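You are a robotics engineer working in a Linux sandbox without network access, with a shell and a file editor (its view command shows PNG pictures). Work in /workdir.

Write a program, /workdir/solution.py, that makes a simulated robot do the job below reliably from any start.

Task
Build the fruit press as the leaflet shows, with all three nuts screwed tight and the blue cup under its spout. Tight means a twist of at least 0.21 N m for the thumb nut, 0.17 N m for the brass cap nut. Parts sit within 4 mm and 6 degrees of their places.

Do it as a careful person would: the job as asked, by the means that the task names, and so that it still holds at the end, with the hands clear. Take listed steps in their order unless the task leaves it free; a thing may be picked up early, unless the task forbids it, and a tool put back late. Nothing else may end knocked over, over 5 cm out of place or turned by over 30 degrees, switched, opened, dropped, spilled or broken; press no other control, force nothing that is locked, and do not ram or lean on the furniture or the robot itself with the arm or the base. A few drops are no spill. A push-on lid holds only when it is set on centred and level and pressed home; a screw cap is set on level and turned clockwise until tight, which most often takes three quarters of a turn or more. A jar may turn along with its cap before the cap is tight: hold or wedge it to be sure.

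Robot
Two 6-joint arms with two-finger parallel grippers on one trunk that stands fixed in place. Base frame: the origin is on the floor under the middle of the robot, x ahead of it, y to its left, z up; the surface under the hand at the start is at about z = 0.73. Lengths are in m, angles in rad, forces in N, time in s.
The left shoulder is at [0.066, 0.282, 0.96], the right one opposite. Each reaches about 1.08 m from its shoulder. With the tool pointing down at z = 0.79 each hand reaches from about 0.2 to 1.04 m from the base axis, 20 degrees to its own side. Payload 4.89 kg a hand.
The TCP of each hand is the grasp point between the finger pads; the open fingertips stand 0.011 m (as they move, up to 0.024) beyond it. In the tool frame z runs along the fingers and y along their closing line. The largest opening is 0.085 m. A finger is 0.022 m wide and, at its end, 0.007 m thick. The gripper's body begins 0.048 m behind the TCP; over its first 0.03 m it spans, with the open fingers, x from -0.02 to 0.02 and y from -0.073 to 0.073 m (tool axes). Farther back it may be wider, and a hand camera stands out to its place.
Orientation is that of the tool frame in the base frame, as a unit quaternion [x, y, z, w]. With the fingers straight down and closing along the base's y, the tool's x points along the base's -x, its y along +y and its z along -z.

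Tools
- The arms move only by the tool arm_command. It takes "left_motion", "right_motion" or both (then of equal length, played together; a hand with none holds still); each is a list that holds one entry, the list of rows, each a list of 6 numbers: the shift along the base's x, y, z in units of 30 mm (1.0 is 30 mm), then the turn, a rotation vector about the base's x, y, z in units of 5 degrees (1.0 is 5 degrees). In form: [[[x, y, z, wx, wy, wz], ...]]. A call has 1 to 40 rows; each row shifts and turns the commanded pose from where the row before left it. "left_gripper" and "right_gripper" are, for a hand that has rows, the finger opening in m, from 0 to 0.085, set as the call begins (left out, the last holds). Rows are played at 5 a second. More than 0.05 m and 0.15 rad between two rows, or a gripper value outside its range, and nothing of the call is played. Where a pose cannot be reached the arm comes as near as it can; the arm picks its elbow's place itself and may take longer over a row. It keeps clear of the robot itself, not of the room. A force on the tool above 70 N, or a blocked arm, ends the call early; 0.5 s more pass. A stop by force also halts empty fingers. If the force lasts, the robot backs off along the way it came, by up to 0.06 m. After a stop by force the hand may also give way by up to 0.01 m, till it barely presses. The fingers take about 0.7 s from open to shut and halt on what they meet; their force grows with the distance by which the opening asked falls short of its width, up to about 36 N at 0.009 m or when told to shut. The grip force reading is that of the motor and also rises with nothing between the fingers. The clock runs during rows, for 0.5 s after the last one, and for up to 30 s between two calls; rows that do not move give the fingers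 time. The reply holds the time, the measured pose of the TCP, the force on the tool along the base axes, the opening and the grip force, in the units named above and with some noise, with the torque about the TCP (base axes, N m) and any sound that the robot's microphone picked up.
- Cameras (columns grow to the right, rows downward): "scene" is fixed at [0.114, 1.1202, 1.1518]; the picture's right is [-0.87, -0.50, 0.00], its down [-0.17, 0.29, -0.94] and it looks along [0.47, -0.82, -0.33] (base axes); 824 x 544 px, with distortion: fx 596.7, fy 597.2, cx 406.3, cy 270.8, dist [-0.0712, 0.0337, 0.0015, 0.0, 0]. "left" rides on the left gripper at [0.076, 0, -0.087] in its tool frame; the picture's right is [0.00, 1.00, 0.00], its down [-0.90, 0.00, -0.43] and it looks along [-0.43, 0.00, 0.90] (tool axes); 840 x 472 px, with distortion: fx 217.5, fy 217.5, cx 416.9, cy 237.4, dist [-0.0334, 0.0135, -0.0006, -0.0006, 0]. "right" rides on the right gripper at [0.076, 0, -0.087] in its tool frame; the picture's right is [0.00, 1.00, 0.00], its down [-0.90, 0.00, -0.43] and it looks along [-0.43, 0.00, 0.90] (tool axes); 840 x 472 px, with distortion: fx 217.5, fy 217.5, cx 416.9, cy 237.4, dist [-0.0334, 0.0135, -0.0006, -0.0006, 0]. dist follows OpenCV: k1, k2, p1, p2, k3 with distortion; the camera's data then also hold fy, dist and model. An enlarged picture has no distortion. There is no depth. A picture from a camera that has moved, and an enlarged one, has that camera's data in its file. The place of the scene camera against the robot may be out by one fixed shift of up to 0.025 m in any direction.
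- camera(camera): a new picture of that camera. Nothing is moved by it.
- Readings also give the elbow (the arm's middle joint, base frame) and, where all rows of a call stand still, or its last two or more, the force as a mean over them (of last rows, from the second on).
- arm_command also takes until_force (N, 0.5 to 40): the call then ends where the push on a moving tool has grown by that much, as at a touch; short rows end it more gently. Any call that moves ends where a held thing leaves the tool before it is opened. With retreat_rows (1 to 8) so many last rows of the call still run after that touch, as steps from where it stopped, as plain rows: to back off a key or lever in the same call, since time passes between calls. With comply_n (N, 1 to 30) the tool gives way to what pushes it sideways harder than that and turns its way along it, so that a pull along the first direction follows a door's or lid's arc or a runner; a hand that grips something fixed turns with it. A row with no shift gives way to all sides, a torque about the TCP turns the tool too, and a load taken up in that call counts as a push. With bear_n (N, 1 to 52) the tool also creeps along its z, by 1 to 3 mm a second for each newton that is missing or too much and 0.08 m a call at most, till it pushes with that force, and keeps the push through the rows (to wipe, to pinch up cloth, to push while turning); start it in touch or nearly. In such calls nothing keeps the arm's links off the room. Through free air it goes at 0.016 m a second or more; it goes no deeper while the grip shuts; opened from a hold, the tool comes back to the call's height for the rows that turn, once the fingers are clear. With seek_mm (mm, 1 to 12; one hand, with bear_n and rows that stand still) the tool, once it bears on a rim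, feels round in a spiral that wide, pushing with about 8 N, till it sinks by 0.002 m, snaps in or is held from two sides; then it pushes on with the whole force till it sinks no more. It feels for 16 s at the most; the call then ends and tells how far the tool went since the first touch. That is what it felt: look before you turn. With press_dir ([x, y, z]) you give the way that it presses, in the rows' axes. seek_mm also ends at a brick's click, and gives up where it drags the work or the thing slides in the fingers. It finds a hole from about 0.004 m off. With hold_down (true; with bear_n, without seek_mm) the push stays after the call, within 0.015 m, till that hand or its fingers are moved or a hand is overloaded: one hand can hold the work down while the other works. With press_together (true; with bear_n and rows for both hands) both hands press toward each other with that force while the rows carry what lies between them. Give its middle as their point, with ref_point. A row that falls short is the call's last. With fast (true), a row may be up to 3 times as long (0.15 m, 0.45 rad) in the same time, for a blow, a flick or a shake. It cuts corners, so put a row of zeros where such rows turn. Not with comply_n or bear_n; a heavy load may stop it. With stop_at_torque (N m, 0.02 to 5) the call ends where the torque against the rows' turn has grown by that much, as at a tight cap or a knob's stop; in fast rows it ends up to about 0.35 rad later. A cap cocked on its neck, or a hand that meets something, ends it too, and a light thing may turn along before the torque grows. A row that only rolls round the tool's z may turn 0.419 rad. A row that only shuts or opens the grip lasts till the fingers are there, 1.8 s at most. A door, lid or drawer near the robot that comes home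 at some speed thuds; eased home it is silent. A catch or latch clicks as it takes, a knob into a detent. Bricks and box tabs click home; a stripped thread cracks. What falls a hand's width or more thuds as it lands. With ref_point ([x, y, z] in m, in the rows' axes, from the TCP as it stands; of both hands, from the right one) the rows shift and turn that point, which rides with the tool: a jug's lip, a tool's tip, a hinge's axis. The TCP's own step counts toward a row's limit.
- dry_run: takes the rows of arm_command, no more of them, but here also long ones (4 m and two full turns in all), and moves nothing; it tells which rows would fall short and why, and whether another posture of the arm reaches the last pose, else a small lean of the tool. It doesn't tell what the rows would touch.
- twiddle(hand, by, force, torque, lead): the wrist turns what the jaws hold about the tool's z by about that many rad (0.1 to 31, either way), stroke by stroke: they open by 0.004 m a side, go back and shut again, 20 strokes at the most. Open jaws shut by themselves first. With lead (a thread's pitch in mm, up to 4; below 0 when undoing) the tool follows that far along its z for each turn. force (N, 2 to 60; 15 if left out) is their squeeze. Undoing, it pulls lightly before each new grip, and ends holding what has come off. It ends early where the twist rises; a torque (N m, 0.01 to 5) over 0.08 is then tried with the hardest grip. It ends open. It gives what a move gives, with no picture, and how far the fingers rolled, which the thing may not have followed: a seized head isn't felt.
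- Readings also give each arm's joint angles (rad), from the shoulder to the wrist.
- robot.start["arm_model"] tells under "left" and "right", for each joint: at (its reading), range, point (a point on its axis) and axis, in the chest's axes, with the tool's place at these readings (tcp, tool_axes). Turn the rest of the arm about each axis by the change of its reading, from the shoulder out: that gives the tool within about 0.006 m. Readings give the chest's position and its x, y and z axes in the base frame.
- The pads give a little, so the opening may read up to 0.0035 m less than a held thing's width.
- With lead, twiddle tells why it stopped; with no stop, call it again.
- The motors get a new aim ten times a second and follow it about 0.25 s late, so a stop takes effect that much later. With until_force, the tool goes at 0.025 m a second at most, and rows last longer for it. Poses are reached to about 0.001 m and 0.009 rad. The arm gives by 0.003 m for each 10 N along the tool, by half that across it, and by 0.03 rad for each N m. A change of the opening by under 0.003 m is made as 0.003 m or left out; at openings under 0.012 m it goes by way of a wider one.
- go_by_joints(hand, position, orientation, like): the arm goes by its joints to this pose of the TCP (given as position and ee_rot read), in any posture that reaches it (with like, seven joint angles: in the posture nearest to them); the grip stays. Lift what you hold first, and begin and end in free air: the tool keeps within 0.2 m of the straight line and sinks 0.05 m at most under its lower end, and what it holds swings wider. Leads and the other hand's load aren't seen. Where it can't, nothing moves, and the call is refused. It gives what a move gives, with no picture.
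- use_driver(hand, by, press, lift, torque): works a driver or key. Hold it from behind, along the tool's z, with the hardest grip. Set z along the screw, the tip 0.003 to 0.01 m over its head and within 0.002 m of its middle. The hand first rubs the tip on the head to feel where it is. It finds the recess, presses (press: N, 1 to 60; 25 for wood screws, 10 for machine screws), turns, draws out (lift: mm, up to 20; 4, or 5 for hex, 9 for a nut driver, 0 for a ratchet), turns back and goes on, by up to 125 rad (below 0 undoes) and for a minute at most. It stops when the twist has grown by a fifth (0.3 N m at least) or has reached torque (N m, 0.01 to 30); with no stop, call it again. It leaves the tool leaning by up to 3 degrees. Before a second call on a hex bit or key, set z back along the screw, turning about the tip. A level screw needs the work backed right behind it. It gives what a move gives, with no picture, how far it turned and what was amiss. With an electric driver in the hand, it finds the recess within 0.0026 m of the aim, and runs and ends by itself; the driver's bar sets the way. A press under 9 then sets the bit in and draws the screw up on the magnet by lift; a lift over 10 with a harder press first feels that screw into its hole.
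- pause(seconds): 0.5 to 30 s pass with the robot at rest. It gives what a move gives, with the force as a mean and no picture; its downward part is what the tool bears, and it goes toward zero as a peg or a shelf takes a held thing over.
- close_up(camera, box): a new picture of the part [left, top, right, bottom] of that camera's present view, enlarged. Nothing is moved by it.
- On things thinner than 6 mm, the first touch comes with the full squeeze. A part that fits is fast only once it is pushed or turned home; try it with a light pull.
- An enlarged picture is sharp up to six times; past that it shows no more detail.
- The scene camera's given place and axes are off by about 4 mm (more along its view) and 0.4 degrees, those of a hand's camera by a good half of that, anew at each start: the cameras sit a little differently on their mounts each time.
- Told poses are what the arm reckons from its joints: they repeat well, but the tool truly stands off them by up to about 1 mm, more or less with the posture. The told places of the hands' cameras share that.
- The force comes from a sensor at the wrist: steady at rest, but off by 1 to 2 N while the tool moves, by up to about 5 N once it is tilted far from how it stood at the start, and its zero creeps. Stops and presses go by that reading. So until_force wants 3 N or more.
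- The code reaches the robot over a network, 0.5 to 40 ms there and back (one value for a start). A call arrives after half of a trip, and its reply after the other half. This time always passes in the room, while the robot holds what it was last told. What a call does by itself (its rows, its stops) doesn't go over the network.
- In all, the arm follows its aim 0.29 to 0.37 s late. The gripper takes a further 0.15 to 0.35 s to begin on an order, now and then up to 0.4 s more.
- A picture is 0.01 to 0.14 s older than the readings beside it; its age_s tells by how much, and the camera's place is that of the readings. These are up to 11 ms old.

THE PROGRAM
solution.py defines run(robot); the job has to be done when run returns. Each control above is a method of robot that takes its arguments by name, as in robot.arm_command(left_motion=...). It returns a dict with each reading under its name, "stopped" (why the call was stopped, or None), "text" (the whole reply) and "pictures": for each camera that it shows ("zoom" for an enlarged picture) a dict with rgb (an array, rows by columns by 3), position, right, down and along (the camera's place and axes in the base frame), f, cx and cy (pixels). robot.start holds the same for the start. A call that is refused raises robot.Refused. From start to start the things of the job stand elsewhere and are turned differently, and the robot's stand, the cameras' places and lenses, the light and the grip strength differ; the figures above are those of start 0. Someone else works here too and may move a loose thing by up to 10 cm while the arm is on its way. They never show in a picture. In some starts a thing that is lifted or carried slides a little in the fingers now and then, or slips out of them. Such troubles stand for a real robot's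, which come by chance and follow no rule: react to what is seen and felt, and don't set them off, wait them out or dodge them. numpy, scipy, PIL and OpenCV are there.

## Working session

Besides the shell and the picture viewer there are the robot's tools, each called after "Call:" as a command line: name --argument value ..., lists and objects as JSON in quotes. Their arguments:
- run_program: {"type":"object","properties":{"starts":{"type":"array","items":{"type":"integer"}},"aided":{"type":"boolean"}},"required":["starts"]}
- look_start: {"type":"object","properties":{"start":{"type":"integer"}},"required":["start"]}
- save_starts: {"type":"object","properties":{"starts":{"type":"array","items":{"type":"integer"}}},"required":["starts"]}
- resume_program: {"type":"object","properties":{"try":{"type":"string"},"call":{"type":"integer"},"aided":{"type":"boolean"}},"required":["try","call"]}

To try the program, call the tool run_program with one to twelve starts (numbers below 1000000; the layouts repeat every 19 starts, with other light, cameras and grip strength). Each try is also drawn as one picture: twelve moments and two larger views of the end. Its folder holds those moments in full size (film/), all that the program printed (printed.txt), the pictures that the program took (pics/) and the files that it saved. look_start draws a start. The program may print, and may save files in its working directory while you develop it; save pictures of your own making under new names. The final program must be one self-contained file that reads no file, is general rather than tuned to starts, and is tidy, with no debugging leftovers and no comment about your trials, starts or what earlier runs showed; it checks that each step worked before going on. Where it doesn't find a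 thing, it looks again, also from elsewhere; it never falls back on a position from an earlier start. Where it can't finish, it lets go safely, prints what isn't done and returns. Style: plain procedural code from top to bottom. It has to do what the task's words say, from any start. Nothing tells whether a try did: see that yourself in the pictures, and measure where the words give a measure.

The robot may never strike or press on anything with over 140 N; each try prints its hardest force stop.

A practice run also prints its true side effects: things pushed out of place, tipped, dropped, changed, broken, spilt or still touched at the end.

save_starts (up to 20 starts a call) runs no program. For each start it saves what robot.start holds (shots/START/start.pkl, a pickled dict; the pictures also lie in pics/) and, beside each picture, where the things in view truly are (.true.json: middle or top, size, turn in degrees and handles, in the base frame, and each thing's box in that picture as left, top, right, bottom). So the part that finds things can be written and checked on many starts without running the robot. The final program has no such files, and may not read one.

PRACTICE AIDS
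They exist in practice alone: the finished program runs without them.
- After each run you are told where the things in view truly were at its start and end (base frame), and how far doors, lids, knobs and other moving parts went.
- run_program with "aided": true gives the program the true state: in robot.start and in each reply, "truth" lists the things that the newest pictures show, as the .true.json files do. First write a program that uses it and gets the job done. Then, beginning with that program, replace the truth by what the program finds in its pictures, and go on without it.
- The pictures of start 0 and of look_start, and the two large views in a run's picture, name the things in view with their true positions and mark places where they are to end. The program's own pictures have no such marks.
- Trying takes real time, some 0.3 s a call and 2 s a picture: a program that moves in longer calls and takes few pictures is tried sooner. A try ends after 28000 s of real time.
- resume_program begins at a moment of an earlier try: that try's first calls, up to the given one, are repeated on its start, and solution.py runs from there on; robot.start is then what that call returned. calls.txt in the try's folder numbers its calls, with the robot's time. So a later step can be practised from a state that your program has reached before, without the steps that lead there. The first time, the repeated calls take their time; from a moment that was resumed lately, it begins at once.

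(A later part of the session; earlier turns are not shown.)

```bash
cd /workdir; cat src/00_head* src/10_geometry* src/20_parts*
```

```text
"""Builds the fruit press in the leaflet's order, finding every part with the hand cameras.

Poses are 4 x 4 frames in the base frame (m, rad). A part's frame has its origin under its middle; the stand's x runs
along its posts and its -y through the gap for the spout."""
from functools import lru_cache

import cv2
import numpy as np
from numpy.linalg import inv, norm
from scipy.spatial import ConvexHull
from scipy.spatial.transform import Rotation

HANDS = ("left", "right")
SIDE = {"left": 1, "right": -1}
OPEN = 0.085

STATE = {}     # the robot, the table's height, the full squeeze, extra room for the arms, the planner's leanings
READINGS = {}  # the robot's newest readings
AIM = {}       # hand: the commanded pose
BASE = {}      # hand: where the arm's base axis meets its shoulder's height
LENS = {}      # hand: the camera's wide picture, for its lens data
BALANCE = {}   # hand: the colour gains that make white things white
CAMERA = {}    # hand: the camera's told pose in the tool frame
MOUNT = {}     # hand: the calibrated correction to that pose
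WORLD = {}     # name: pose of each part that is not in a hand
HELD = {}      # hand: (name, pose in the tool frame)
HOME = {}      # name: the pose in which the part last stood on the table or a tray
LOST = {}      # name: the spot near which a part has gone missing
BUILT = {}     # name of each part that is in place: what it sits on


class Setback(Exception):
    """A step did not work out and may be tried again."""


# ---------------------------------------------------------------- frames

def frame(position=(0, 0, 0), yaw=0.0):
    """A level frame at this position, turned by yaw about the vertical."""
    T = np.eye(4)
    T[:2, :2] = [[np.cos(yaw), -np.sin(yaw)], [np.sin(yaw), np.cos(yaw)]]
    T[:3, 3] = position
    return T


def at(x=0.0, y=0.0, z=0.0, degrees=0.0):
    """The same from millimetres and degrees."""
    return frame((x / 1000, y / 1000, z / 1000), np.radians(degrees))


def twist(x):
    """The frame for a shift x[:3] and a rotation vector x[3:6]."""
    T = frame(x[:3])
    T[:3, :3] = cv2.Rodrigues(np.array(x[3:6], float))[0]
    return T


def shifted(T, dx=0.0, dy=0.0, dz=0.0):
    return frame((dx, dy, dz)) @ T


def apply(T, points):
    return np.asarray(points, float) @ T[:3, :3].T + T[:3, 3]


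def yaw_of(T):
    return np.arctan2(T[1, 0] - T[0, 1], T[0, 0] + T[1, 1])


def tilt_of(T):
    return np.arccos(np.clip(T[2, 2], -1, 1))


def turn_between(A, B):
    return Rotation.from_matrix(B[:3, :3] @ A[:3, :3].T).as_rotvec()


def wrap(angle, period=2 * np.pi):
    return (angle + period / 2) % period - period / 2


def apart(A, B):
    """Level distance between two frames."""
    return norm(A[:2, 3] - B[:2, 3])


# ---------------------------------------------------------------- shapes, as unions of convex solids (mm)

def lathe(profile, x=0.0, y=0.0, sides=36, phase=0.0):
    """Corners of a convex solid of revolution; profile lists (radius, height)."""
    a = np.radians(phase) + np.arange(sides) * 2 * np.pi / sides
    return np.vstack([np.c_[x + r * np.cos(a), y + r * np.sin(a), a * 0 + z] for r, z in profile])


def rod(radius, z0, z1, x=0.0, y=0.0, sides=36):
    return lathe([(radius, z0), (radius, z1)], x, y, sides)


def block(x0, x1, y0, y1, z0, z1):
    return np.array([(x, y, z) for x in (x0, x1) for y in (y0, y1) for z in (z0, z1)], float)


def turned(points, degrees):
    return apply(frame(yaw=np.radians(degrees)), points)


def wall(profile, angles, x=0.0):
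    """A ring's segments between these angles; profile is its convex cross-section."""
    section = np.array([(r, 0, z) for r, z in profile], float)
    return [np.vstack([turned(section, a), turned(section, b)]) + (x, 0, 0) for a, b in zip(angles, angles[1:])]


def tube(r0, r1, z0, z1, angles, x=0.0):
    return wall([(r0, z0), (r1, z0), (r1, z1), (r0, z1)], angles, x)


def hull_of(points):
    hull = ConvexHull(points)
    planes = hull.equations[np.unique(hull.equations.round(5), axis=0, return_index=True)[1]]
    middle = (points.min(0) + points.max(0)) / 2
    return hull, (planes, middle, norm(points - middle, axis=1).max())


def shape(solids, spacing, plain=()):
    """Points along the outer edges of the solids; the plain solids hide edges but have none."""
    corners = [np.asarray(s, float) / 1000 for s in list(solids) + list(plain)]
    hulls, bodies = zip(*map(hull_of, corners))
    rows = []
    for k, hull in enumerate(hulls[:len(solids)]):
        normals = hull.equations[:, :3]
        for i, (triangle, neighbours) in enumerate(zip(hull.simplices, hull.neighbors)):
            for c, j in enumerate(neighbours):
                if j > i and normals[i] @ normals[j] < 0.9999:
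                    a, b = corners[k][np.delete(triangle, c)]
                    count = max(1, int(round(norm(b - a) * 1000 / spacing)))
                    rows += [np.r_[a + (b - a) * (m + 0.5) / count, (b - a) / norm(b - a), normals[i], normals[j], k]
                             for m in range(count)]
    rows = np.array(rows).reshape(-1, 13)
    for k, (planes, _, _) in enumerate(bodies):
        rows = rows[(rows[:, 12] == k) | ((rows[:, :3] @ planes[:, :3].T + planes[:, 3]).max(1) > 5e-5)]
    return {"points": rows[:, :3], "tangents": rows[:, 3:6], "n1": rows[:, 6:9], "n2": rows[:, 9:12],
            "bodies": bodies, "solids": corners, "corners": np.vstack(corners)}


def hidden(points, eye, bodies):
    """Which points the convex bodies hide from the eye."""
    rays = eye - points
    out = np.zeros(len(points), bool)
    for planes, middle, radius in bodies:
        t = np.clip(((middle - points) * rays).sum(1) / (rays * rays).sum(1), 0, 1)
        near = np.flatnonzero(~out & (norm(points + t[:, None] * rays - middle, axis=1) < radius))
        if len(near):
            height = points[near] @ planes[:, :3].T + planes[:, 3]
            slope = rays[near] @ planes[:, :3].T
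            t = -height / np.where(np.abs(slope) < 1e-12, 1e-12, slope)
            out[near] = np.where(slope <= -1e-12, t, 0).max(1) < np.where(slope > -1e-12, t, 1).min(1)
    return out


# ---------------------------------------------------------------- the parts

POST_X, POST_TOP, STUD_TOP, PLATE_TOP = 106, 200, 232, 70
PAN_FLOOR, SLOT_FLOOR, SLOT_RADIUS, FLOOR_TOP, HOOP_SEAT = 4, 5, 48.6, 21, 77
CUP_OUT = 125
RACK = [(x, y) for y in (-35, 35) for x in range(-112, 113, 56)]
TRAY_TOP = 0.005
STAVE = np.vstack([block(-12, 12, -4.5, 4.5, 2.2, 85.8), block(-10.9, 10.9, -3.4, 3.4, 0, 88)])


def arc(count, start=0, end=360):
    return np.linspace(start, end, count + 1)


def ring_wall(angles):
    return wall([(78.8, PLATE_TOP), (86.2, PLATE_TOP), (86.2, 80), (81.2, 80), (78.8, 77)], angles)


def stand_shape():
    solids = [np.vstack([rod(29.3, 59.6, PLATE_TOP - 0.7, x, y, 24) for x in (-98.3, 98.3) for y in (-60.3, 60.3)])]
    solids += ring_wall(arc(28, -79.2, 259.2))
    for x in (-POST_X, POST_X):
        solids += [rod(12, PLATE_TOP, 77.7, x), rod(8, 77.7, POST_TOP, x), rod(3.9, POST_TOP, 226.5, x, sides=16),
                   lathe([(3.2, 226.5), (3.2, STUD_TOP - 1), (2.2, STUD_TOP)], x, sides=16)]
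    return shape(solids, 5)


def pan_shape():
    solids = wall([(72.8, 0), (77.8, 0), (77.8, 22.3), (75.2, 22.3), (72.8, 19.2)], arc(28, -80.1, 260.1))
    solids += [block(x - 1.35, x + 1.35, -119.6, -73.2, 0, 16) for x in (-10.95, 10.95)]
    lug = [(x, y, z) for x in (-12, 12) for y, z in ((60.6, PAN_FLOOR), (66, PAN_FLOOR), (66, 12.3), (63, 12.3), (60.6, 8))]
    solids += [turned(lug, 72 * k) for k in range(5)]
    return shape(solids, 4, [rod(72.5, 0, PAN_FLOOR), block(-9.6, 9.6, -119.6, -70, 0, PAN_FLOOR)])


def floor_shape():
    k = 1 / np.cos(np.pi / 10)
    solids = wall([(54.5 * k, 0), (59.8 * k, 0), (59.8 * k, 21), (56.5 * k, 21), (54.5 * k, 18)], arc(10))
    solids.append(lathe([(43.7 * k, 0), (43.7 * k, 21.5)], sides=10))
    return shape(solids, 4, [lathe([(57 * k, 0), (57 * k, SLOT_FLOOR)], sides=10)])


def bar_shape():
    solids = [block(-96, 96, -9, 9, 2, 17.6), rod(17.9, 0, 28), rod(7.2, 28, 68.5, sides=24), rod(11, 68.5, 72.5),
              lathe([(7.5, 72.5), (7.5, 86.3), (5.3, 88.2)], sides=4), rod(2.8, 88.2, 100, sides=16)]
    for x in (-POST_X, POST_X):
        solids += tube(4.6, 13.9, 0, 20.3, arc(24), x)
    return shape(solids, 3)


def wheel_shape():
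    ball = lathe([(4.1, 0), (8, 4.4), (8, 11.6), (4.1, 16)], 50, sides=12)
    spoke = rod(4.4, 14, 44, sides=12)[:, ::-1] + (0, 0, 8)
    return shape(tube(8.25, 18.8, 0, 16, arc(4)) + [turned(s, 90 * k) for k in range(4) for s in (ball, spoke)], 3)


def part(model, colour, level, symmetry):
    """level: height (mm) of the outline that is searched for; symmetry: equal turns in a circle, 0 if round."""
    return dict(model, colour=colour, level=level / 1000, symmetry=symmetry)


PARTS = {
    "stand": part(stand_shape(), "red", PLATE_TOP, 2),
    "cup": part(shape(wall([(25, 0), (28.9, 54), (25.7, 54), (22, 0)], arc(36)), 4, [rod(23, 0, 3)]), "blue", 54, 0),
    "pan": part(pan_shape(), "grey", 19.5, 1),
    "floor": part(floor_shape(), "dark", 21, 10),
    "stave": part(shape([STAVE], 2), "wood", 88, 2),
    "rack": part(shape([STAVE + (x, y, 0) for x, y in RACK], 3,
                       [block(x - 15.5, x + 15.5, y - 8, y + 8, 0, 22) for x, y in RACK]), "wood", 88, 2),
    "hoop": part(shape(wall([(60.6, 0), (61.4, 0), (61.4, 20), (45.5, 20), (45.5, 16)], arc(48)), 4), "grey", 20, 0),
    "plunger": part(shape([rod(42.5, 0, 16), lathe([(16, 16), (16, 88), (14, 90)]), rod(11.9, 90, 91)], 4),
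                    "wood", 16, 0),
    "crossbar": part(bar_shape(), "red", 19, 2),
    "thumb nut": part(shape([lathe([(14.7, 6.3), (14.7, 19), (13.1, 21)]), rod(8, 0, 6.3), rod(3.5, -0.1, 1)], 2),
                      "dark", 18, 0),
    "handwheel": part(wheel_shape(), "red or dark", 14, 4),
    "cap nut": part(shape([lathe([(12.2, 0), (12.2, 16.1), (8.55, 20.3)]), rod(3, -0.1, 1)], 2), "brass", 17, 0),
}
# kind: the turns about x and y (degrees) in which a fallen part can come to lie; in the first it lies on its side
FALLS = {"cup": ((86, 0), (180, 0)), "stave": ((90, 0), (0, 90)), "hoop": ((180, 0),), "plunger": ((110, 0), (180, 0)),
         "crossbar": ((95, 0),), "thumb nut": ((90, 0), (46, 0), (180, 0)), "cap nut": ((90, 0), (131, 0), (180, 0))}
RING_BACK = shape(ring_wall(arc(4, 66, 114)), 2)
RING_BACK = dict(RING_BACK, **{key: RING_BACK[key][np.abs(RING_BACK["points"][:, 0]) < 0.012]
                               for key in ("points", "tangents", "n1", "n2")})
FIXTURES = {"holder": shape([block(-15.5, 15.5, -8, 8, 0, 22)], 4),
            "leaflet": shape([], 1, [block(0.37 * z, 200, -240, 240, 0, z + 15) for z in range(0, 280, 15)])}


def kind_of(name):
    return name.rstrip(" 0123456789")


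def model_of(name):
    return FIXTURES.get(kind_of(name)) or PARTS[kind_of(name)]


def rests_of(name):
    """The part's poses on a level top, upright first, each in a level frame under its middle."""
    rests = [np.eye(4)]
    for angles in FALLS.get(kind_of(name), ()):
        T = twist(np.r_[0, 0, 0, np.radians(angles), 0])
        low, high = (limit(apply(T, model_of(name)["corners"]), axis=0) for limit in (np.min, np.max))
        rests.append(frame(-np.r_[(low + high)[:2] / 2, low[2]]) @ T)
    return rests


def scenery(*without):
    return [(model_of(name), T) for name, T in WORLD.items() if name not in without]


def fingertip(width):
    """How far the fingertips stand beyond the TCP at this opening."""
    return np.sqrt(0.05715 ** 2 - (width / 2 - 0.0052) ** 2) - 0.0330


@lru_cache(None)
def hand_shape(width_mm):
    """The gripper with its camera, in the tool frame."""
    half, tip = width_mm / 2, fingertip(width_mm / 1000) * 1000
    elbow = 64 + half * 0.28
    finger = [block(-11, 11, half, half + 7, tip - 38, tip), block(-11, 11, half + 6, half + 13, tip - 42, tip - 6),
              np.vstack([block(-19, 19, half, half + 29, tip - 52, tip - 41), block(-19, 19, 5, elbow, -98, tip - 85)])]
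    body = np.vstack([block(-19, 19, -18, 18, -60, -48), block(-19, 19, -42, 42, -105, -78)])
    return shape([], 1, finger + [f * (1, -1, 1) for f in finger] + [body, rod(39, -200, -97, sides=12),
                                                                   block(-54, -30, -25, 25, -128, -81)])


CAMERA_BODY = shape([], 1, [block(59, 100, -25, 25, -118, -78)])
```

```bash
cd /workdir; cat src/30_vision* src/35_search* src/40_room*
```

```text
# ---------------------------------------------------------------- fitting shapes to pictures

NUDGES = [twist(1e-5 * axis) for axis in np.eye(6)]


def camera_of(view):
    return view["told"] @ MOUNT[view["hand"]]


def pixels(view, camera, points):
    q = (points - camera[:3, 3]) @ camera[:3, :3]
    depth = np.maximum(q[..., 2], 1e-3)
    x, y = q[..., 0] / depth, q[..., 1] / depth
    if "dist" in view:
        k1, k2, p1, p2 = view["dist"][:4]
        r2 = np.minimum(x * x + y * y, 6.0)
        gain = 1 + k1 * r2 + k2 * r2 * r2
        x, y = x * gain + 2 * p1 * x * y + p2 * (r2 + 2 * x * x), y * gain + p1 * (r2 + 2 * y * y) + 2 * p2 * x * y
    return np.stack([view["cx"] + view["f"] * x, view["cy"] + view.get("fy", view["f"]) * y], -1)


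def outer_edges(model, eye):
    """Which of the model's edge points are on an outline or a crease for an eye at this place in its frame."""
    rays = (eye - model["points"]) / norm(eye - model["points"], axis=1)[:, None]
    f1, f2, along = ((rays * model[key]).sum(1) for key in ("n1", "n2", "tangents"))
    crease = (model["n1"] * model["n2"]).sum(1) < 0.85
    drawn = ((f1 * f2 < 0) | ((f1 > 0) & (f2 > 0) & crease)) & (np.abs(along) < 0.95)
    drawn[drawn] = ~hidden((model["points"] + 1e-4 * (model["n1"] + model["n2"]))[drawn], eye, model["bodies"])
    return drawn


def visible_edges(view, model, T, others):
    """Indices of the model's edge points that this view should show."""
    camera, points = camera_of(view), apply(T, model["points"] + 1e-4 * (model["n1"] + model["n2"]))
    drawn = outer_edges(model, apply(inv(T), camera[:3, 3])) & (points[:, 2] > STATE["table"] + TRAY_TOP + 0.003)
    uv = pixels(view, camera, points)
    rows, columns = view["rgb"].shape[:2]
    index = np.flatnonzero(drawn & (uv > 5).all(1) & (uv < (columns - 6, rows - 6)).all(1))
    for other, W in list(others) + view["fingers"]:
        index = index[~hidden(apply(inv(W), points[index]), apply(inv(W), camera[:3, 3]), other["bodies"])]
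    return index


def edge_candidates(view, uv, normals, step):
    """The strongest colour edges along each normal: their offsets in pixels and their weights."""
    blur = round(max(0.8, 0.6 * step) * 2) / 2
    if blur not in view["blurred"]:
        view["blurred"][blur] = cv2.GaussianBlur(view["rgb"].astype(np.float32), (0, 0), blur)
    offsets = np.arange(-15, 16) * step
    profile = 0
    for side in (-2.0, 0.0, 2.0):
        line = uv[:, None] + offsets[None, :, None] * normals[:, None] + side * (normals[:, ::-1] * (1, -1))[:, None]
        profile = profile + cv2.remap(view["blurred"][blur], line.astype(np.float32), None, cv2.INTER_LINEAR,
                                      borderMode=cv2.BORDER_REPLICATE) / 3
    change = profile[:, 2:] - profile[:, :-2]
    slope = norm(change - 0.5 * change.mean(2, keepdims=True), axis=2) / (profile[:, 1:-1].mean(2) + 60)
    before, here, after = slope[:, :-2], slope[:, 1:-1], slope[:, 2:]
    peaks = np.where((here > before) & (here >= after), here, 0)
    exact = offsets[2:-2] + step * 0.5 * (after - before) / np.maximum(2 * here - before - after, 1e-9)
    best = np.argsort(-peaks, axis=1)[:, :4]
    strength = np.take_along_axis(peaks, best, 1)
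    weights = strength ** 3 / (strength ** 3 + 0.03 ** 3) * np.sqrt(strength / (strength[:, :1] + 1e-9))
    return np.where(strength > 0, np.take_along_axis(exact, best, 1), 0), weights


def measure_edges(view, points, tangents, reach):
    """Looks for edges within reach (m) across these world points."""
    camera = camera_of(view)
    uv = pixels(view, camera, points)
    along = pixels(view, camera, points + 1e-4 * tangents) - uv
    normals = along[:, ::-1] * (1, -1) / (norm(along, axis=1)[:, None] + 1e-12)
    scale = view["f"] / np.median((points - camera[:3, 3]) @ camera[:3, 2])
    step = max(0.6, reach * scale / 12)
    return (uv, normals, step, scale) + edge_candidates(view, uv, normals, step)


def solve_edges(jacobian, offsets, weights, widths, prior, x):
    """The step that lays the most points on edges, each point choosing softly among its candidates."""
    dx = np.zeros(len(x))
    for shrink in (1.0, 1.0, 0.7, 0.7, 0.5, 0.5, 0.35, 0.35):
        width = np.maximum(widths * shrink, 0.9)[:, None]
        w = weights * np.exp(-0.5 * ((offsets - (jacobian @ dx)[:, None]) / width) ** 2)
        w = w / (w.sum(1, keepdims=True) + 0.25) / width ** 2
        H = (jacobian * w.sum(1)[:, None]).T @ jacobian + np.diag(prior ** -2.0)
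        dx = np.linalg.solve(H, jacobian.T @ (w * offsets).sum(1) - x / prior ** 2)
    return dx


def fit_all(views, things, slack, reaches, others=(), mount=None, pivot=np.eye(4)):
    """Adjusts the poses of things, a list of (model, pose), and with mount that hand's camera too.

    slack gives how far a pose may move along and about the axes of pivot, a frame in the thing's own.
    Returns the poses and their scores."""
    count = 6 * len(things)
    prior = np.maximum(np.r_[np.tile(slack, len(things)), [0.002] * 3 + [0.004] * 3], 1e-7)
    x = np.zeros(count + 6)
    first_mount = MOUNT[mount] if mount else None
    poses = [T for _, T in things]
    for reach in reaches:
        blocks = []
        for view in views:
            camera = camera_of(view)
            for k, (model, _) in enumerate(things):
                T = poses[k]
                rest = [(m, W) for j, ((m, _), W) in enumerate(zip(things, poses)) if j != k]
                index = visible_edges(view, model, T, list(others) + rest)
                if len(index) < 6:
                    continue
                P = model["points"][index]
                uv, normals, step, _, offsets, weights = measure_edges(
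                    view, apply(T, P), model["tangents"][index] @ T[:3, :3].T, reach)
                J = np.zeros((len(P), len(x)))
                for i, nudge in enumerate(NUDGES):
                    if slack[i]:
                        moved = apply(T @ pivot @ nudge @ inv(pivot), P)
                        J[:, 6 * k + i] = ((pixels(view, camera, moved) - uv) * normals).sum(1) / 1e-5
                    if mount:
                        J[:, count + i] = ((pixels(view, camera @ nudge, apply(T, P)) - uv) * normals).sum(1) / 1e-5
                blocks.append((J, offsets, weights, np.full(len(P), 5 * step if step > 0.6 else 2.0)))
        if not blocks:
            return poses, [0.0] * len(things)
        x += solve_edges(*map(np.concatenate, zip(*blocks)), prior, x)
        poses = [T @ pivot @ twist(x[6 * k:6 * k + 6]) @ inv(pivot) for k, (_, T) in enumerate(things)]
        if mount:
            MOUNT[mount] = first_mount @ twist(x[count:])
    placed = [(model, T) for (model, _), T in zip(things, poses)]
    return poses, [score(views, *placed[k], list(others) + placed[:k] + placed[k + 1:]) for k in range(len(placed))]


def fit(views, model, T, slack, reaches, others=(), pivot=np.eye(4)):
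    slack = np.multiply(slack, [1, 1, 1, 1, 1, model["symmetry"] > 0])
    poses, scores = fit_all(views, [(model, T)], slack, reaches, others, pivot=pivot)
    return poses[0], scores[0]


def score(views, model, T, others=()):
    """The share of the model's visible edge points that lie on an edge in the pictures."""
    hits = [np.zeros(0)]
    for view in views:
        index = visible_edges(view, model, T, others)
        if len(index) >= 6:
            _, _, _, scale, offsets, weights = measure_edges(
                view, apply(T, model["points"][index]), model["tangents"][index] @ T[:3, :3].T, 0)
            hits.append((weights * np.exp(-0.5 * (offsets / max(1.0, 0.0003 * scale)) ** 2)).max(1))
    hits = np.concatenate(hits)
    return hits.sum() / (len(hits) + 5)


# ---------------------------------------------------------------- searching pictures for parts

def coloured(rgb, colour):
    """How well each pixel has this colour, from 0 to 1."""
    r, g, b = np.moveaxis(np.log(rgb + 6.0), -1, 0)
    warm, yellow = r - g, g - b

    def above(value, limit, softness):
        return np.clip((value - limit) / softness + 0.5, 0, 1)

    grey = above(0.27, np.abs(warm), 0.1) * above(0.3, np.abs(yellow), 0.1)
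    dark = grey * above(np.log(0.6 * np.percentile(rgb.max(-1), 90) + 6), np.maximum(r, b), 0.25)
    red = above(warm, 0.62, 0.15)
    return {"red": red, "dark": dark, "red or dark": np.maximum(red, dark), "grey": grey * (1 - 0.7 * dark),
            "blue": above(b - r, 0.45, 0.2), "brass": above(yellow - warm, 0.36, 0.16),
            "wood": above(r - b, 0.35, 0.15) * (1 - red)}[colour]


def top_view(view, middle, z, radius, cell):
    """The picture as it would lie on the level z; rows run along y and columns along x."""
    steps = np.arange(-int(radius / cell), int(radius / cell) + 1) * cell
    x, y = np.meshgrid(middle[0] + steps, middle[1] + steps)
    uv = pixels(view, camera_of(view), np.stack([x, y, x * 0 + z], -1)).astype(np.float32)
    rgb = cv2.remap(cv2.GaussianBlur(view["rgb"].astype(np.float32), (0, 0), 0.7), uv, None, cv2.INTER_LINEAR,
                    borderMode=cv2.BORDER_REPLICATE)
    return rgb * BALANCE[view["hand"]], x, y, (uv > 0).all(-1) & (uv < view["rgb"].shape[1::-1]).all(-1)


def edge_field(rgb):
    """Edge directions as doubled angles, with a strength that saturates."""
    smooth = cv2.GaussianBlur(rgb, (0, 0), 0.8)
    gx, gy = (cv2.Sobel(smooth, -1, dx, 1 - dx) / (8 * smooth.mean(2, keepdims=True) + 480) for dx in (1, 0))
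    c, s = (gx * gx - gy * gy).sum(2), 2 * (gx * gy).sum(2)
    strength = np.hypot(c, s) + 0.025 ** 2
    return c / strength, s / strength


def outline_template(model, T, cell):
    """The outline and the filled area of a part from above, as correlation kernels; if upright, only at its level."""
    P, t = apply(T, model["points"]), model["tangents"] @ T[:3, :3].T
    solids = [apply(T, corners) for corners in model["solids"]]
    if tilt_of(T) < 0.01:
        upward = (model["n1"] + model["n2"])[:, 2] > -0.01
        keep = (np.abs(P[:, 2] - model["level"]) < 0.0045) & (np.abs(t[:, 2]) < 0.3) & upward
        solids = [Q for Q in solids if abs(Q[:, 2].max() - model["level"]) < 0.0045]
    else:
        keep = outer_edges(model, apply(inv(T), (0, 0, 10))) & (np.abs(t[:, 2]) < 0.7)
    half = int(np.abs(np.vstack(solids + [P[keep]])[:, :2]).max() / cell) + 3
    column, row = (np.round(P[keep, :2] / cell).astype(int) + half).T
    angle = 2 * np.arctan2(t[keep, 0], -t[keep, 1])
    kernels = np.zeros((3, 2 * half + 1, 2 * half + 1), np.float32)
    np.add.at(kernels[0], (row, column), np.cos(angle) / keep.sum())
    np.add.at(kernels[1], (row, column), np.sin(angle) / keep.sum())
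    for Q in solids:
        cv2.fillConvexPoly(kernels[2], cv2.convexHull(np.round(Q[:, :2] / cell).astype(np.int32) + half), 1)
    kernels[2] /= kernels[2].sum()
    return kernels


def search(view, model, middle, radius, foot, count, rest=np.eye(4)):
    """The likeliest poses, with their values, of a part that rests on the height foot within radius of middle."""
    corners = apply(rest, model["corners"])
    level = model["level"] if tilt_of(rest) < 0.01 else 0.6 * corners[:, 2].max()
    symmetry = model["symmetry"] if abs(rest[2, 2]) > 0.99 else 1
    size = norm(corners[:, :2], axis=1).max()
    cell = 0.001 if size < 0.03 else 0.0015 if size < 0.07 else 0.002
    rgb, x, y, seen = top_view(view, middle, foot + level, radius + size, cell)
    fields = [f * seen for f in edge_field(rgb) + (coloured(rgb, model["colour"]).astype(np.float32),)]
    steps = int(2 * np.pi / symmetry * size / cell / 2.5) + 1 if symmetry else 1
    best, best_yaw = np.full(x.shape, -1.0), np.zeros(x.shape)
    for yaw in np.arange(steps) * 2 * np.pi / max(symmetry, 1) / steps:
        c, s, fill = (cv2.filter2D(f, -1, k, borderType=cv2.BORDER_CONSTANT)
                      for f, k in zip(fields, outline_template(model, frame(yaw=yaw) @ rest, cell)))
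        value = (c + s + 0.2) * np.clip(fill / 0.7, 0, 1)
        best_yaw[value > best] = yaw
        best = np.maximum(best, value)
    best[np.hypot(x - middle[0], y - middle[1]) > radius] = -1
    found = []
    while len(found) < count and best.max() > 0.3:
        peak = np.unravel_index(best.argmax(), best.shape)
        found.append((frame((x[peak], y[peak], foot), best_yaw[peak]) @ rest, best[peak]))
        best[np.hypot(x - x[peak], y - y[peak]) < max(0.012, size / 4)] = -1
    return found


def likeliest(views, model, T, moves, others, cell=0.001):
    """The pose T @ move whose edges lie best on those in the pictures, blurred to this cell size."""
    poses = T @ np.array(moves)
    turn = poses[:, :3, :3].transpose(0, 2, 1)
    value = np.zeros(len(poses))
    for view in views:
        camera = camera_of(view)
        index = visible_edges(view, model, T, others)
        index = index[::len(index) // 300 + 1]
        if len(index) >= 6:
            points = model["points"][index] @ turn + poses[:, None, :3, 3]
            uv = pixels(view, camera, points)
            along = pixels(view, camera, points + 1e-4 * model["tangents"][index] @ turn) - uv
            angle = 2 * np.arctan2(along[..., 0], -along[..., 1])
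            zoom = round(min(1, norm(points[0].mean(0) - camera[:3, 3]) / view["f"] / cell), 2)
            if zoom not in view["fields"]:
                view["fields"][zoom] = edge_field(cv2.resize(view["rgb"].astype(np.float32), None, fx=zoom, fy=zoom,
                                                             interpolation=cv2.INTER_AREA))
            c, s = (cv2.remap(field, ((uv + 0.5) * zoom - 0.5).astype(np.float32), None, cv2.INTER_LINEAR)
                    for field in view["fields"][zoom])
            value += (c * np.cos(angle) + s * np.sin(angle)).sum(1)
    return poses[value.argmax()] if value.any() else T


def tumble(views, model, T, others):
    """The pose near T, however raised or tilted, that fits the views best, and its score."""
    middle = frame(model["points"].mean(0))
    size = norm(model["corners"] - middle[:3, 3], axis=1).max()
    ray = camera_of(views[0])[:3, 3] - (T @ middle)[:3, 3]
    tilts = [middle @ twist((0, 0, 0, *T[:3, :3].T @ (a, b, 0))) @ inv(middle)
             for a in np.arange(-3, 4) * 0.13 for b in np.arange(-3, 4) * 0.13]
    lifts = [inv(T) @ frame(ray / norm(ray) * lift) @ T for lift in np.arange(-0.008, 0.05, 0.004)]
    scales = (2, 2, 1.4, 1, 0.7, 0.4) if size > 0.08 else (1, 0.7, 0.4)
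    T = likeliest(views, model, T, [lift @ tilt for lift in lifts for tilt in tilts], (), 0.0025 * scales[0])
    spread = np.r_[[0.004] * 3, np.multiply(min(0.005 / size, 0.25), (1, 1, model["symmetry"] > 0))]
    for k, scale in enumerate(scales):
        steps = np.vstack([np.zeros(6), np.random.default_rng(k).normal(0, scale * spread, (500, 6))])
        T = likeliest(views, model, T, [middle @ twist(x) @ inv(middle) for x in steps], others, 0.0025 * scale)
    return fit(views, model, T, (0.004, 0.004, 0.004, 0.1, 0.1, 0.1), (0.003, 0.0015, 0.0008), others, middle)


def turns(count):
    return [frame(yaw=2 * np.pi * k / count) for k in range(count)]


def nearby(model):
    """Level moves of up to 12 mm and 16 degrees."""
    steps = np.arange(-12, 13, 2)
    angles = {0: [0], 1: range(-16, 17, 2)}.get(model["symmetry"], range(-6, 7, 2))
    return [at(x, y, 0, a) for x in steps for y in steps for a in angles]


# ---------------------------------------------------------------- room for the arms

DOWN = np.diag([-1.0, 1.0, -1.0, 1.0])
MAP_CELL, MAP_CORNER, MAP_SIZE = 0.002, np.array([0.0, -0.8]), (600, 900)
UPPER_ARM, FOREARM, LINK_RADIUS = 0.425, 0.392, 0.064
BALL = lathe([(np.sin(a), -np.cos(a)) for a in (0.15, 0.4, 0.65, 0.9, 1.15, 1.5)], sides=17)


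def cells(points):
    """Rows and columns of these points on the maps."""
    column, row = np.clip(np.round((points[:, :2] - MAP_CORNER) / MAP_CELL), 0, np.subtract(MAP_SIZE, 1)).T
    return row.astype(np.int32), column.astype(np.int32)


def disc(radius):
    return cv2.getStructuringElement(cv2.MORPH_ELLIPSE, (2 * round(radius / MAP_CELL) + 1,) * 2)


def height_map(margin, *without):
    """The top of everything that is known to stand on the table, widened by margin."""
    things = tuple((name, T.tobytes()) for name, T in WORLD.items() if name not in without)
    return drawn_map(things, STATE["table"], margin)


@lru_cache(12)
def drawn_map(things, table, margin):
    heights = np.full(MAP_SIZE[::-1], table, np.float32)
    solids = [apply(np.frombuffer(T).reshape(4, 4), solid) for name, T in things for solid in model_of(name)["solids"]]
    for corners in sorted(solids, key=lambda c: c[:, 2].max()):
        cv2.fillConvexPoly(heights, cv2.convexHull(np.c_[cells(corners)[::-1]]), float(corners[:, 2].max()))
    return cv2.dilate(heights, disc(margin))


@lru_cache(None)
def hand_points(width_mm):
    """Points all over the surface of the gripper and its camera, in the tool frame."""
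    points = []
    for model in (hand_shape(width_mm), CAMERA_BODY):
        for corners, (planes, _, _) in zip(model["solids"], model["bodies"]):
            axes = [np.linspace(a, b, int((b - a) / 0.005) + 2) for a, b in zip(corners.min(0), corners.max(0))]
            grid = np.stack(np.meshgrid(*axes), -1).reshape(-1, 3)
            depth = -(grid @ planes[:, :3].T + planes[:, 3]).max(1)
            points += [corners, grid[(depth > -1e-6) & (depth < 0.003)]]
    return np.vstack(points)


def heading(hand, point):
    """The direction of the arm's plane while its wrist is over this point."""
    d = point[:2] - BASE[hand][:2]
    return np.arctan2(d[1], d[0]) + SIDE[hand] * np.arcsin(min(1, 0.134 / norm(d)))


def posture(hand, T):
    """The tool's lean (a rotation vector) and roll, both against the arm's heading."""
    M = frame(yaw=-heading(hand, T[:3, 3] - 0.242 * T[:3, 2])) @ T @ DOWN
    return turn_between(frame(yaw=yaw_of(M)), M), yaw_of(M)


def arm_points(hand, T, spare=0.003):
    """Points on the underside of wrist and forearm, or None if the pose is not within reach with this to spare."""
    centre = T[:3, 3] - 0.242 * T[:3, 2]
    ahead, left, up = frame(yaw=heading(hand, centre))[:3, :3].T
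    axis = np.cross(T[:3, 2], left)
    inner = centre - 0.1 * axis / norm(axis)
    outer = inner + 0.127 * SIDE[hand] * left
    r, h = (outer - BASE[hand]) @ ahead, (outer - BASE[hand]) @ up
    span = np.hypot(r, h)
    lean, roll = posture(hand, T)
    if not 0.16 < span < UPPER_ARM + FOREARM - spare or abs(roll) > 2.9 - norm(lean) / 2:
        return None
    if any(norm((T[:3, 3] - base)[:2]) < (0.23 if side == hand else 0.34) for side, base in BASE.items()):
        return None
    rise = np.arctan2(h, r) + np.arccos((UPPER_ARM ** 2 + span ** 2 - FOREARM ** 2) / (2 * UPPER_ARM * span))
    elbow = BASE[hand] + UPPER_ARM * (np.cos(rise) * ahead + np.sin(rise) * up)
    line = np.vstack([np.linspace(centre, inner, 8), np.linspace(inner, outer, 10)]
                     + [np.linspace(outer, elbow, 28) + out * SIDE[hand] * left for out in (-0.01, 0.02)])
    return (line[:, None] + BALL * (LINK_RADIUS + STATE["wary"])).reshape(-1, 3)


def headroom(hand, T, width, heights, load=None):
    """The least height of arm, hand and load (name, pose in the tool) over the map; -inf if out of reach."""
    arm = arm_points(hand, T)
    if arm is None:
        return -np.inf
    points = [arm, apply(T, hand_points(round(width * 1000)))]
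    if load:
        points.append(apply(T @ load[1], np.vstack([model_of(load[0])[key] for key in ("points", "corners")])))
    points = np.vstack(points)
    return (points[:, 2] - heights[cells(points)]).min()


def poses_between(hand, start, goal):
    """Poses along the straight line, with the roll kept inside the wrist's range."""
    (lean0, roll0), (lean1, roll1) = posture(hand, start), posture(hand, goal)
    wrist0, wrist1 = (T[:3, 3] - 0.242 * T[:3, 2] for T in (start, goal))
    turn = abs(roll1 - roll0 + heading(hand, wrist1) - heading(hand, wrist0)) + norm(lean1 - lean0)
    count = int(max(apart(start, goal) / 0.035, turn / 0.125)) + 1
    return [frame(start[:3, 3] + s * (goal - start)[:3, 3], heading(hand, wrist0 + s * (wrist1 - wrist0)))
            @ twist(np.r_[0, 0, 0, lean0 + s * (lean1 - lean0)]) @ frame(yaw=roll0 + s * (roll1 - roll0)) @ DOWN
            for s in np.linspace(0, 1, count + 1)]


def route(hand, start, goal, width, load=None, margins=(0.024, 0.018, 0.012)):
    """Poses that rise from start, pass over everything and end straight above goal; None if there are none."""
    line = poses_between(hand, start, goal)
    for margin in margins:
        heights = height_map(margin)
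        lifts = np.zeros(len(line))
        for _ in range(2):
            lifts += [np.clip(1.5 * margin - 0.011 - headroom(hand, shifted(T, dz=dz), width, heights, load), 0, 1)
                      for T, dz in zip(line, lifts)]
        least = lifts + [T[2, 3] for T in line]
        z = np.minimum(np.maximum.accumulate(least), np.maximum.accumulate(least[::-1])[::-1])
        z = np.maximum(z, np.maximum(np.r_[z[1:], 0], np.r_[0, z[:-1]]))
        choices = [[shifted(T, dz=height - T[2, 3]) for height in np.linspace(high, low, 6)]
                   for T, high, low in zip(line, z, least)]
        poses = [next((T for T in choice if arm_points(hand, T) is not None), None) for choice in choices]
        if all(T is not None for T in poses):
            return poses
    return None
```

```bash
cd /workdir; cat src/45_motion* src/50_find*
```

```text
# ---------------------------------------------------------------- moving and looking

STILL = [0.0] * 6


def call(control, **arguments):
    reply = getattr(STATE["robot"], control)(**arguments)
    READINGS.update(reply)
    return reply


def tool(hand):
    T = frame(READINGS[hand + "_position"])
    T[:3, :3] = Rotation.from_quat(READINGS[hand + "_ee_rot"]).as_matrix()
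    return T


def opening(hand):
    return float(np.clip(READINGS[hand + "_width"], 0, OPEN))


def squeezed(name):
    """The opening that is asked for to hold this part; the thin cup gets less than the full squeeze."""
    return 0.052 if name == "cup" else 0.0


def pointing_down(hand, position, roll=0.0):
    return frame(position, heading(hand, np.array(position)) + roll) @ DOWN


def rows_between(start, goal, pace):
    shift, turn = (goal - start)[:3, 3], turn_between(start, goal)
    count = int(max(norm(shift) / pace, norm(turn) / 0.145)) + 1
    return [[float(v) for v in np.r_[shift / 0.03, turn / np.radians(5)] / count]] * count


def play(hand, rows, width=None, **options):
    """Plays the rows, keeps track of the commanded pose, and returns the reason if they were stopped."""
    if width is not None:
        options[hand + "_gripper"] = float(width)
    for k in range(0, len(rows), 40):
        stopped = call("arm_command", **{hand + "_motion": [rows[k:k + 40]]}, **options)["stopped"]
        steps = np.array(rows[k:k + 40]) * np.repeat([0.03, np.radians(5)], 3)
        if stopped:
            way = steps[:, :3].sum(0)
            steps *= (tool(hand) - AIM[hand])[:3, 3] @ way / max(way @ way, 1e-9)
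        for step in steps:
            AIM[hand] = frame(AIM[hand][:3, 3]) @ twist(step) @ frame(-AIM[hand][:3, 3]) @ AIM[hand]
        free = norm(READINGS[hand + "_wrist_force"]) < 6
        if norm((tool(hand) - AIM[hand])[:3, 3]) > 0.002 or norm(turn_between(tool(hand), AIM[hand])) > 0.02:
            AIM[hand] = tool(hand) if stopped or free else AIM[hand]
        elif free and not stopped and steps.any():
            AIM[hand][:3, 3] += (tool(hand) - AIM[hand])[:3, 3] / 2
        if hand in HELD and ("left the tool" in (stopped or "") or opening(hand) < squeezed(HELD[hand][0]) + 0.0008):
            name, hold = HELD.pop(hand)
            LOST[name] = (tool(hand) @ hold)[:2, 3]
            raise Setback(f"the {kind_of(name)} is not in the fingers any more")
        if "blocked" in (stopped or ""):
            STATE["wary"] = min(STATE["wary"] + 0.01, 0.02)
        if stopped:
            return stopped
    return None


def glide(hand, goal, pace=0.02, width=None, **options):
    """Goes straight to the goal, by at most pace a row."""
    return play(hand, rows_between(AIM[hand], goal, pace) + [STILL] * (1 + ("until_force" in options)), width, **options)


def rise(hand, height, pace=0.02):
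    return glide(hand, shifted(AIM[hand], dz=height), pace)


def set_fingers(hand, width):
    play(hand, [STILL] * 2, width)


def travel(hand, goal, width=None):
    """Goes over everything to the goal, where the fingers have this opening."""
    if width is not None and width < opening(hand) - 0.002:
        set_fingers(hand, width)
    start = AIM[hand]
    poses = route(hand, start, goal, opening(hand), HELD.get(hand))
    if poses is None:
        via = pointing_down(hand, BASE[hand] + (0.42, -0.15 * SIDE[hand], 0.2))
        legs = [route(hand, a, b, opening(hand), HELD.get(hand)) for a, b in ((start, via), (via, goal))]
        if not all(legs):
            raise Setback(f"the {hand} arm has no way there")
        poses = legs[0] + legs[1]
    rows = rows_between(start, poses[0], 0.035) + [STILL] * int(poses[0][2, 3] > start[2, 3] + 0.02)
    for a, b in zip(poses, poses[1:]):
        rows += rows_between(a, b, 0.048)
    rows += [STILL] * int(poses[-1][2, 3] > goal[2, 3] + 0.02) + rows_between(poses[-1], goal, 0.035) + [STILL] * 2
    stopped = play(hand, rows)
    if not stopped and norm((tool(hand) - goal)[:3, 3]) > 0.002:
        stopped = glide(hand, goal)
    if stopped or norm((tool(hand) - goal)[:3, 3]) > 0.006:
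        raise Setback(f"the {hand} arm was held up on its way")
    if width is not None and width > opening(hand) + 0.002:
        set_fingers(hand, width)


def park(hand):
    home = pointing_down(hand, BASE[hand] + (0.34, 0.24 * SIDE[hand], 0.18))
    if apart(tool(hand), home) > 0.02:
        travel(hand, home)


def take_turn(hand):
    """Gets the other arm out of this one's way."""
    park(HANDS[hand == "left"])


def as_view(hand, picture):
    told = frame(picture["position"])
    told[:3, :3] = Rotation.from_matrix(np.c_[picture["right"], picture["down"], picture["along"]]).as_matrix()
    fingers = [(hand_shape(round(opening(hand) * 1000)), tool(hand))]
    return dict(picture, told=told, hand=hand, blurred={}, fields={}, fingers=fingers)


def look(hand, points):
    """A picture by the hand's camera, enlarged round these points."""
    size = np.array(LENS[hand]["rgb"].shape[1::-1], float)
    uv = pixels(LENS[hand], tool(hand) @ CAMERA[hand] @ MOUNT[hand], points)
    low, high = np.clip(uv.min(0) - 10, 0, size), np.clip(uv.max(0) + 10, 0, size)
    half = size * np.clip(((high - low) / size).max(), 1 / 6, 1) / 2
    middle = np.clip((low + high) / 2, half, size - half)
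    box = [int(round(v)) for v in np.r_[middle - half, middle + half]]
    return as_view(hand, call("close_up", camera=hand, box=box)["pictures"]["zoom"])


def look_at(hand, name, T):
    return look(hand, apply(T, model_of(name)["corners"]))


def around(point, radius, height=0.0):
    return point + rod(radius, 0, height, sides=12)


def look_over(hand, spot, radius, height=0.33, roll=None, aside=(0, 0), foot=0.0):
    """A picture of what stands on the level foot within radius of the spot, from as nearly above it as the arm gets."""
    take_turn(hand)
    heights = height_map(0.015)
    toward_base = (BASE[hand][:2] - spot) / norm(BASE[hand][:2] - spot)
    for back in np.arange(0, 0.25, 0.04):
        for lift in (0, 0.05, 0.1, 0.15):
            eye = np.r_[spot + aside + back * toward_base, STATE["table"] + foot + height + lift]
            T = frame(eye, 0 if roll is None else heading(hand, eye) + roll) @ frame((0.045, 0, 0)) @ DOWN
            if headroom(hand, T, OPEN, heights, HELD.get(hand)) > 0.015:
                travel(hand, T, None if hand in HELD else OPEN)
                return look(hand, around(np.r_[spot, STATE["table"] + foot], radius, 0.06))
    raise Setback("a place is out of the arm's sight")


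def feel_down(hand, depth, force=4.0):
    """Lowers the hand gently by up to depth and tells whether it touched."""
    return bool(glide(hand, shifted(AIM[hand], dz=-depth), 0.002, until_force=force))


def begin(robot):
    for record in (STATE, READINGS, WORLD, HELD, HOME, LOST, BUILT):
        record.clear()
    STATE.update(robot=robot, table=0.73, wary=0.0)
    READINGS.update(robot.start)
    for hand in HANDS:
        AIM[hand] = tool(hand)
        BASE[hand] = np.add(robot.start["chest position"], robot.start["arm_model"][hand]["point"][0])
        LENS[hand] = as_view(hand, robot.start["pictures"][hand])
        CAMERA[hand] = inv(tool(hand)) @ LENS[hand]["told"]
        MOUNT[hand] = np.eye(4)
        colours = LENS[hand]["rgb"].reshape(-1, 3)
        white = np.median(colours[colours[:, 2] >= np.percentile(colours[:, 2], 92)], 0)
        BALANCE[hand] = (white.mean() / white).astype(np.float32)


# ---------------------------------------------------------------- finding the parts

ROUGH = (0.006, 0.006, 0, 0, 0, 0.1)
UPRIGHT = (0.004, 0.004, 0.003, 0, 0, 0.08)
FREE = (0.004, 0.004, 0.003, 0.05, 0.05, 0.08)
FAR, NEAR = (0.008, 0.005, 0.003, 0.0015, 0.0008, 0.0005), (0.003, 0.0015, 0.0008, 0.0005)
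SURE, FOUND, LIKELY = 0.45, 0.35, 0.2
ASIDES = ((0, 0), (-0.03, 0.09), (-0.03, -0.09))
STATIONS = [(x, y) for x in (0, 0.18, -0.14) for y in (0.3, 0, -0.3, 0.5, -0.5)]


def hand_near(spot):
    return min(HANDS, key=lambda hand: norm(spot - BASE[hand][:2]))


def vacant(name, T):
    """Whether a part at this pose would stand clear of all the known ones."""
    corners = apply(T, model_of(name)["corners"])
    points = (corners + corners.mean(0)) / 2
    heights = height_map(0, name, "leaflet")
    return (heights[cells(points)] > points[:, 2] + 0.003).mean() < 0.3


def sighting(view, name, spot, radius):
    """How convincing the best match for the part in this view is, and its pose."""
    model, others = model_of(name), scenery(name)
    best = (0.0, None)
    foot = STATE["table"] + (0 if name == "stand" else TRAY_TOP)
    for T, value in search(view, model, spot, radius, foot, 3 if model["symmetry"] == 1 else 6):
        if value * 0.85 > best[0] and vacant(name, T):
            T = likeliest([view], model, T, nearby(model), others)
            if model["symmetry"] == 1:
                T = likeliest([view], model, T, turns(180), others)
            T, quality = fit([view], model, T, ROUGH, (0.005, 0.003, 0.0015, 0.001), others)
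            shown = len(visible_edges(view, model, T, others)) / (len(visible_edges(view, model, T, ())) + 1e-6)
            if value * quality * shown > best[0] and vacant(name, T):
                best = (value * quality * shown, T)
    return best


def find(name, spots, seen=()):
    """Looks for a part in the views already taken, then from above one spot after the other."""
    WORLD.pop(name, None)
    best = (0.0, None)
    for k, (view, spot) in enumerate(list(seen) + [(None, spot) for spot in spots]):
        if best[0] > SURE or (best[0] > LIKELY and k >= max(len(seen), 2)):
            break
        try:
            view = view or look_over(hand_near(spot), spot, 0.19, roll=0.6 * (-1) ** k)
        except Setback:
            continue
        best = max(best, sighting(view, name, spot, 0.24), key=lambda match: match[0])
    if best[0] < LIKELY:
        raise Setback(f"the {kind_of(name)} is nowhere to be seen")
    WORLD[name] = best[1]


def credit(views, name, T):
    """How far a pose can be believed: the part has room there, is mostly in sight and has its own colour."""
    model = model_of(name)
    if apply(T, model["corners"])[:, 2].min() < STATE["table"] - 0.003 or not vacant(name, T):
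        return 0.0
    inside = apply(T, model["points"] - 0.0012 * (model["n1"] + model["n2"]))
    colours, whole = [0.0], 0
    for view in views:
        uv = pixels(view, camera_of(view), inside[visible_edges(view, model, T, scenery(name))]).round().astype(int)
        column, row = np.clip(uv, 0, np.subtract(view["rgb"].shape[1::-1], 1)).T
        colours += list(coloured(view["rgb"] * BALANCE[view["hand"]], model["colour"])[row, column])
        whole += outer_edges(model, apply(inv(T), camera_of(view)[:3, 3])).sum()
    return min(1, np.mean(colours) / 0.6) * min(1, len(colours) / whole / 0.7)


def identify(views, name, places, guesses=()):
    """(score, pose) of the part's likeliest poses, any way up, at these places (middle, radius, foot); best first."""
    model = model_of(name)
    matches = [match for rest in rests_of(name) for middle, radius, foot in places
               for match in search(views[0], model, middle, radius, STATE["table"] + foot, 4, rest)]
    guesses = list(guesses) + [T for T, _ in sorted(matches, key=lambda match: -match[1])[:14]]
    fits = [tumble(views, model, T, scenery(name)) for T in guesses]
    return sorted(((quality * credit(views, name, T), T) for T, quality in fits), key=lambda match: -match[0])


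def recover(name, near):
    """Finds a part that has fallen or been moved, from high over one spot after the other and then from close by."""
    corners, stand = model_of(name)["corners"], WORLD.get("stand", np.eye(4))[:2, 3]
    size = norm(corners - corners.mean(0), axis=1).max()
    spots = [near + 0.22 * np.array([0.87 * i, j + i % 2 / 2]) for i in range(-2, 3) for j in range(-3, 4)]
    for spot in sorted(spots, key=lambda spot: norm(spot - near))[:19]:
        if norm(spot - near) > 0.01 and not 0.25 < spot[0] < 0.95:
            continue
        try:
            views = [look_over(hand_near(spot), spot, 0.17, 0.3, aside=aside) for aside in ASIDES]
            feet = [PLATE_TOP / 1000] + [WORLD[other][2, 3] + model_of(other)["level"] - STATE["table"]
                                         for other in ("floor", "hoop") if other in BUILT]
            places = [(spot, 0.15, TRAY_TOP)] + [(stand, 0.12, foot) for foot in feet if norm(spot - stand) < 0.2]
            rough = [T for value, T in identify(views, name, places)[:3] if value > LIKELY]
            keep("wide" + name, views, [(model_of(name), T) for T in rough[:1]], scenery(name))
            if not rough:
                continue
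            middle = apply(rough[0], corners.mean(0))[:2]
            foot = max(0, apply(rough[0], corners)[:, 2].min() - STATE["table"])
            views = [look_over(hand_near(middle), middle, size + 0.01, 0.1 + size, aside=aside, foot=foot)
                     for aside in ASIDES]
        except Setback:
            continue
        matches = identify(views, name, [(middle, 0.02, foot)], rough)
        keep("close" + name, views, [(model_of(name), matches[0][1])], scenery(name))
        note("  identified", name, *["%.2f t%.0f" % (q, np.degrees(tilt_of(T))) for q, T in matches[:6]], (middle, foot, rough, views))
        if matches[0][0] > FOUND:
            WORLD[name] = matches[0][1]
            return
    raise Setback(f"the {kind_of(name)} is nowhere to be seen")


def stations():
    return [WORLD["stand"][:2, 3] + offset for offset in STATIONS]


def calibrate(hand, name, spots):
    """Views a level thing from above the spots with the wrist rolled, and fits the camera's mount to it."""
    take_turn(hand)
    model = model_of(name)
    for _ in range(3):
        groups = []
        for spot, roll in spots:
            point = apply(WORLD[name], np.divide(spot, 1000))
            travel(hand, pointing_down(hand, point + (0, 0, 0.06), roll), 0.06)
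            groups.append([look(hand, around(point - (0, 0, 0.05), 0.014, 0.05)), look_at(hand, name, WORLD[name])])
        MOUNT[hand] = np.eye(4)
        start = frame(np.r_[WORLD[name][:2, 3], STATE["table"] + TRAY_TOP * (name != "stand")], yaw_of(WORLD[name]))
        views = sum(groups, [])
        (T,), _ = fit_all(views, [(model, start)], (0.01, 0.01, 0, 0, 0, 0.05), FAR, mount=hand)
        if min(score(group, model, T) for group in groups) > 0.4:
            WORLD[name] = T
            return views
        MOUNT[hand] = np.eye(4)
        find(name, [WORLD[name][:2, 3]])
    raise Setback(f"the {hand} camera could not be calibrated")


def find_stand():
    """Finds the stand, feels its height, calibrates the left camera on it and tells which side has the gap."""
    middle = np.array([0.55, 0.15])
    value, T = max((sighting(LENS[hand], "stand", middle, 0.4) for hand in HANDS), key=lambda match: match[0])
    if value > SURE:
        WORLD["stand"] = T
    else:
        find("stand", [middle + offset for offset in STATIONS])
    take_turn("left")
    across = wrap(yaw_of(WORLD["stand"]) + np.pi / 2, np.pi)
    travel("left", frame(apply(WORLD["stand"], (0, 0, PLATE_TOP / 1000 + 0.045)), across) @ DOWN, 0)
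    if not feel_down("left", 0.05):
        raise Setback("the stand's plate was not felt")
    STATE["table"] = tool("left")[2, 3] - fingertip(0) - PLATE_TOP / 1000
    STATE["squeeze"] = 1.22 * READINGS["left_gripper_force"]
    rise("left", 0.02)
    views = calibrate("left", "stand", [((x, 0, STUD_TOP), roll) for x, roll in (
        (POST_X, -2.3), (POST_X, -0.7), (POST_X, 0.9), (-POST_X, 2.3), (-POST_X, 0))])
    WORLD["stand"] = max((WORLD["stand"] @ frame(yaw=a) for a in (0, np.pi)), key=lambda T: score(views, RING_BACK, T))


def survey():
    """Finds every part, and calibrates the right camera on the staves."""
    for hand in HANDS:
        if tool(hand)[2, 3] < STATE["table"] + 0.25:
            rise(hand, STATE["table"] + 0.3 - tool(hand)[2, 3])
    WORLD.clear()
    find_stand()
    left, middle, right = stations()[:3]
    seen = [(look_over("left", spot, 0.19), spot) for spot in (middle, left)][::-1]
    seen.append((look_over("right", right, 0.19), right))
    for name in ("cup", "floor", "hoop", "pan", "plunger"):
        find(name, stations(), seen)
    behind = max(apply(WORLD[name], model_of(name)["corners"])[:, 0].max() for name in WORLD if name != "stand")
    WORLD["leaflet"] = frame((behind + 0.04, left[1], STATE["table"]))
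    for name in ("rack", "crossbar"):
        find(name, stations(), seen[::-1])
    calibrate("right", "rack", [((0, 35, 88), -2.2), ((0, 35, 88), 0), ((0, -35, 88), 2.2), ((56, -35, 88), 0.8)])
    rack = WORLD.pop("rack")
    for k, (x, y) in enumerate(RACK):
        WORLD[f"stave {k}"] = WORLD[f"holder {k}"] = rack @ frame((x / 1000, y / 1000, 0))
    for name in ("crossbar", "handwheel", "cap nut", "thumb nut 0", "thumb nut 1"):
        find(name, stations(), seen[::-1])
    HOME.update((name, T) for name, T in WORLD.items() if name != "leaflet")
```

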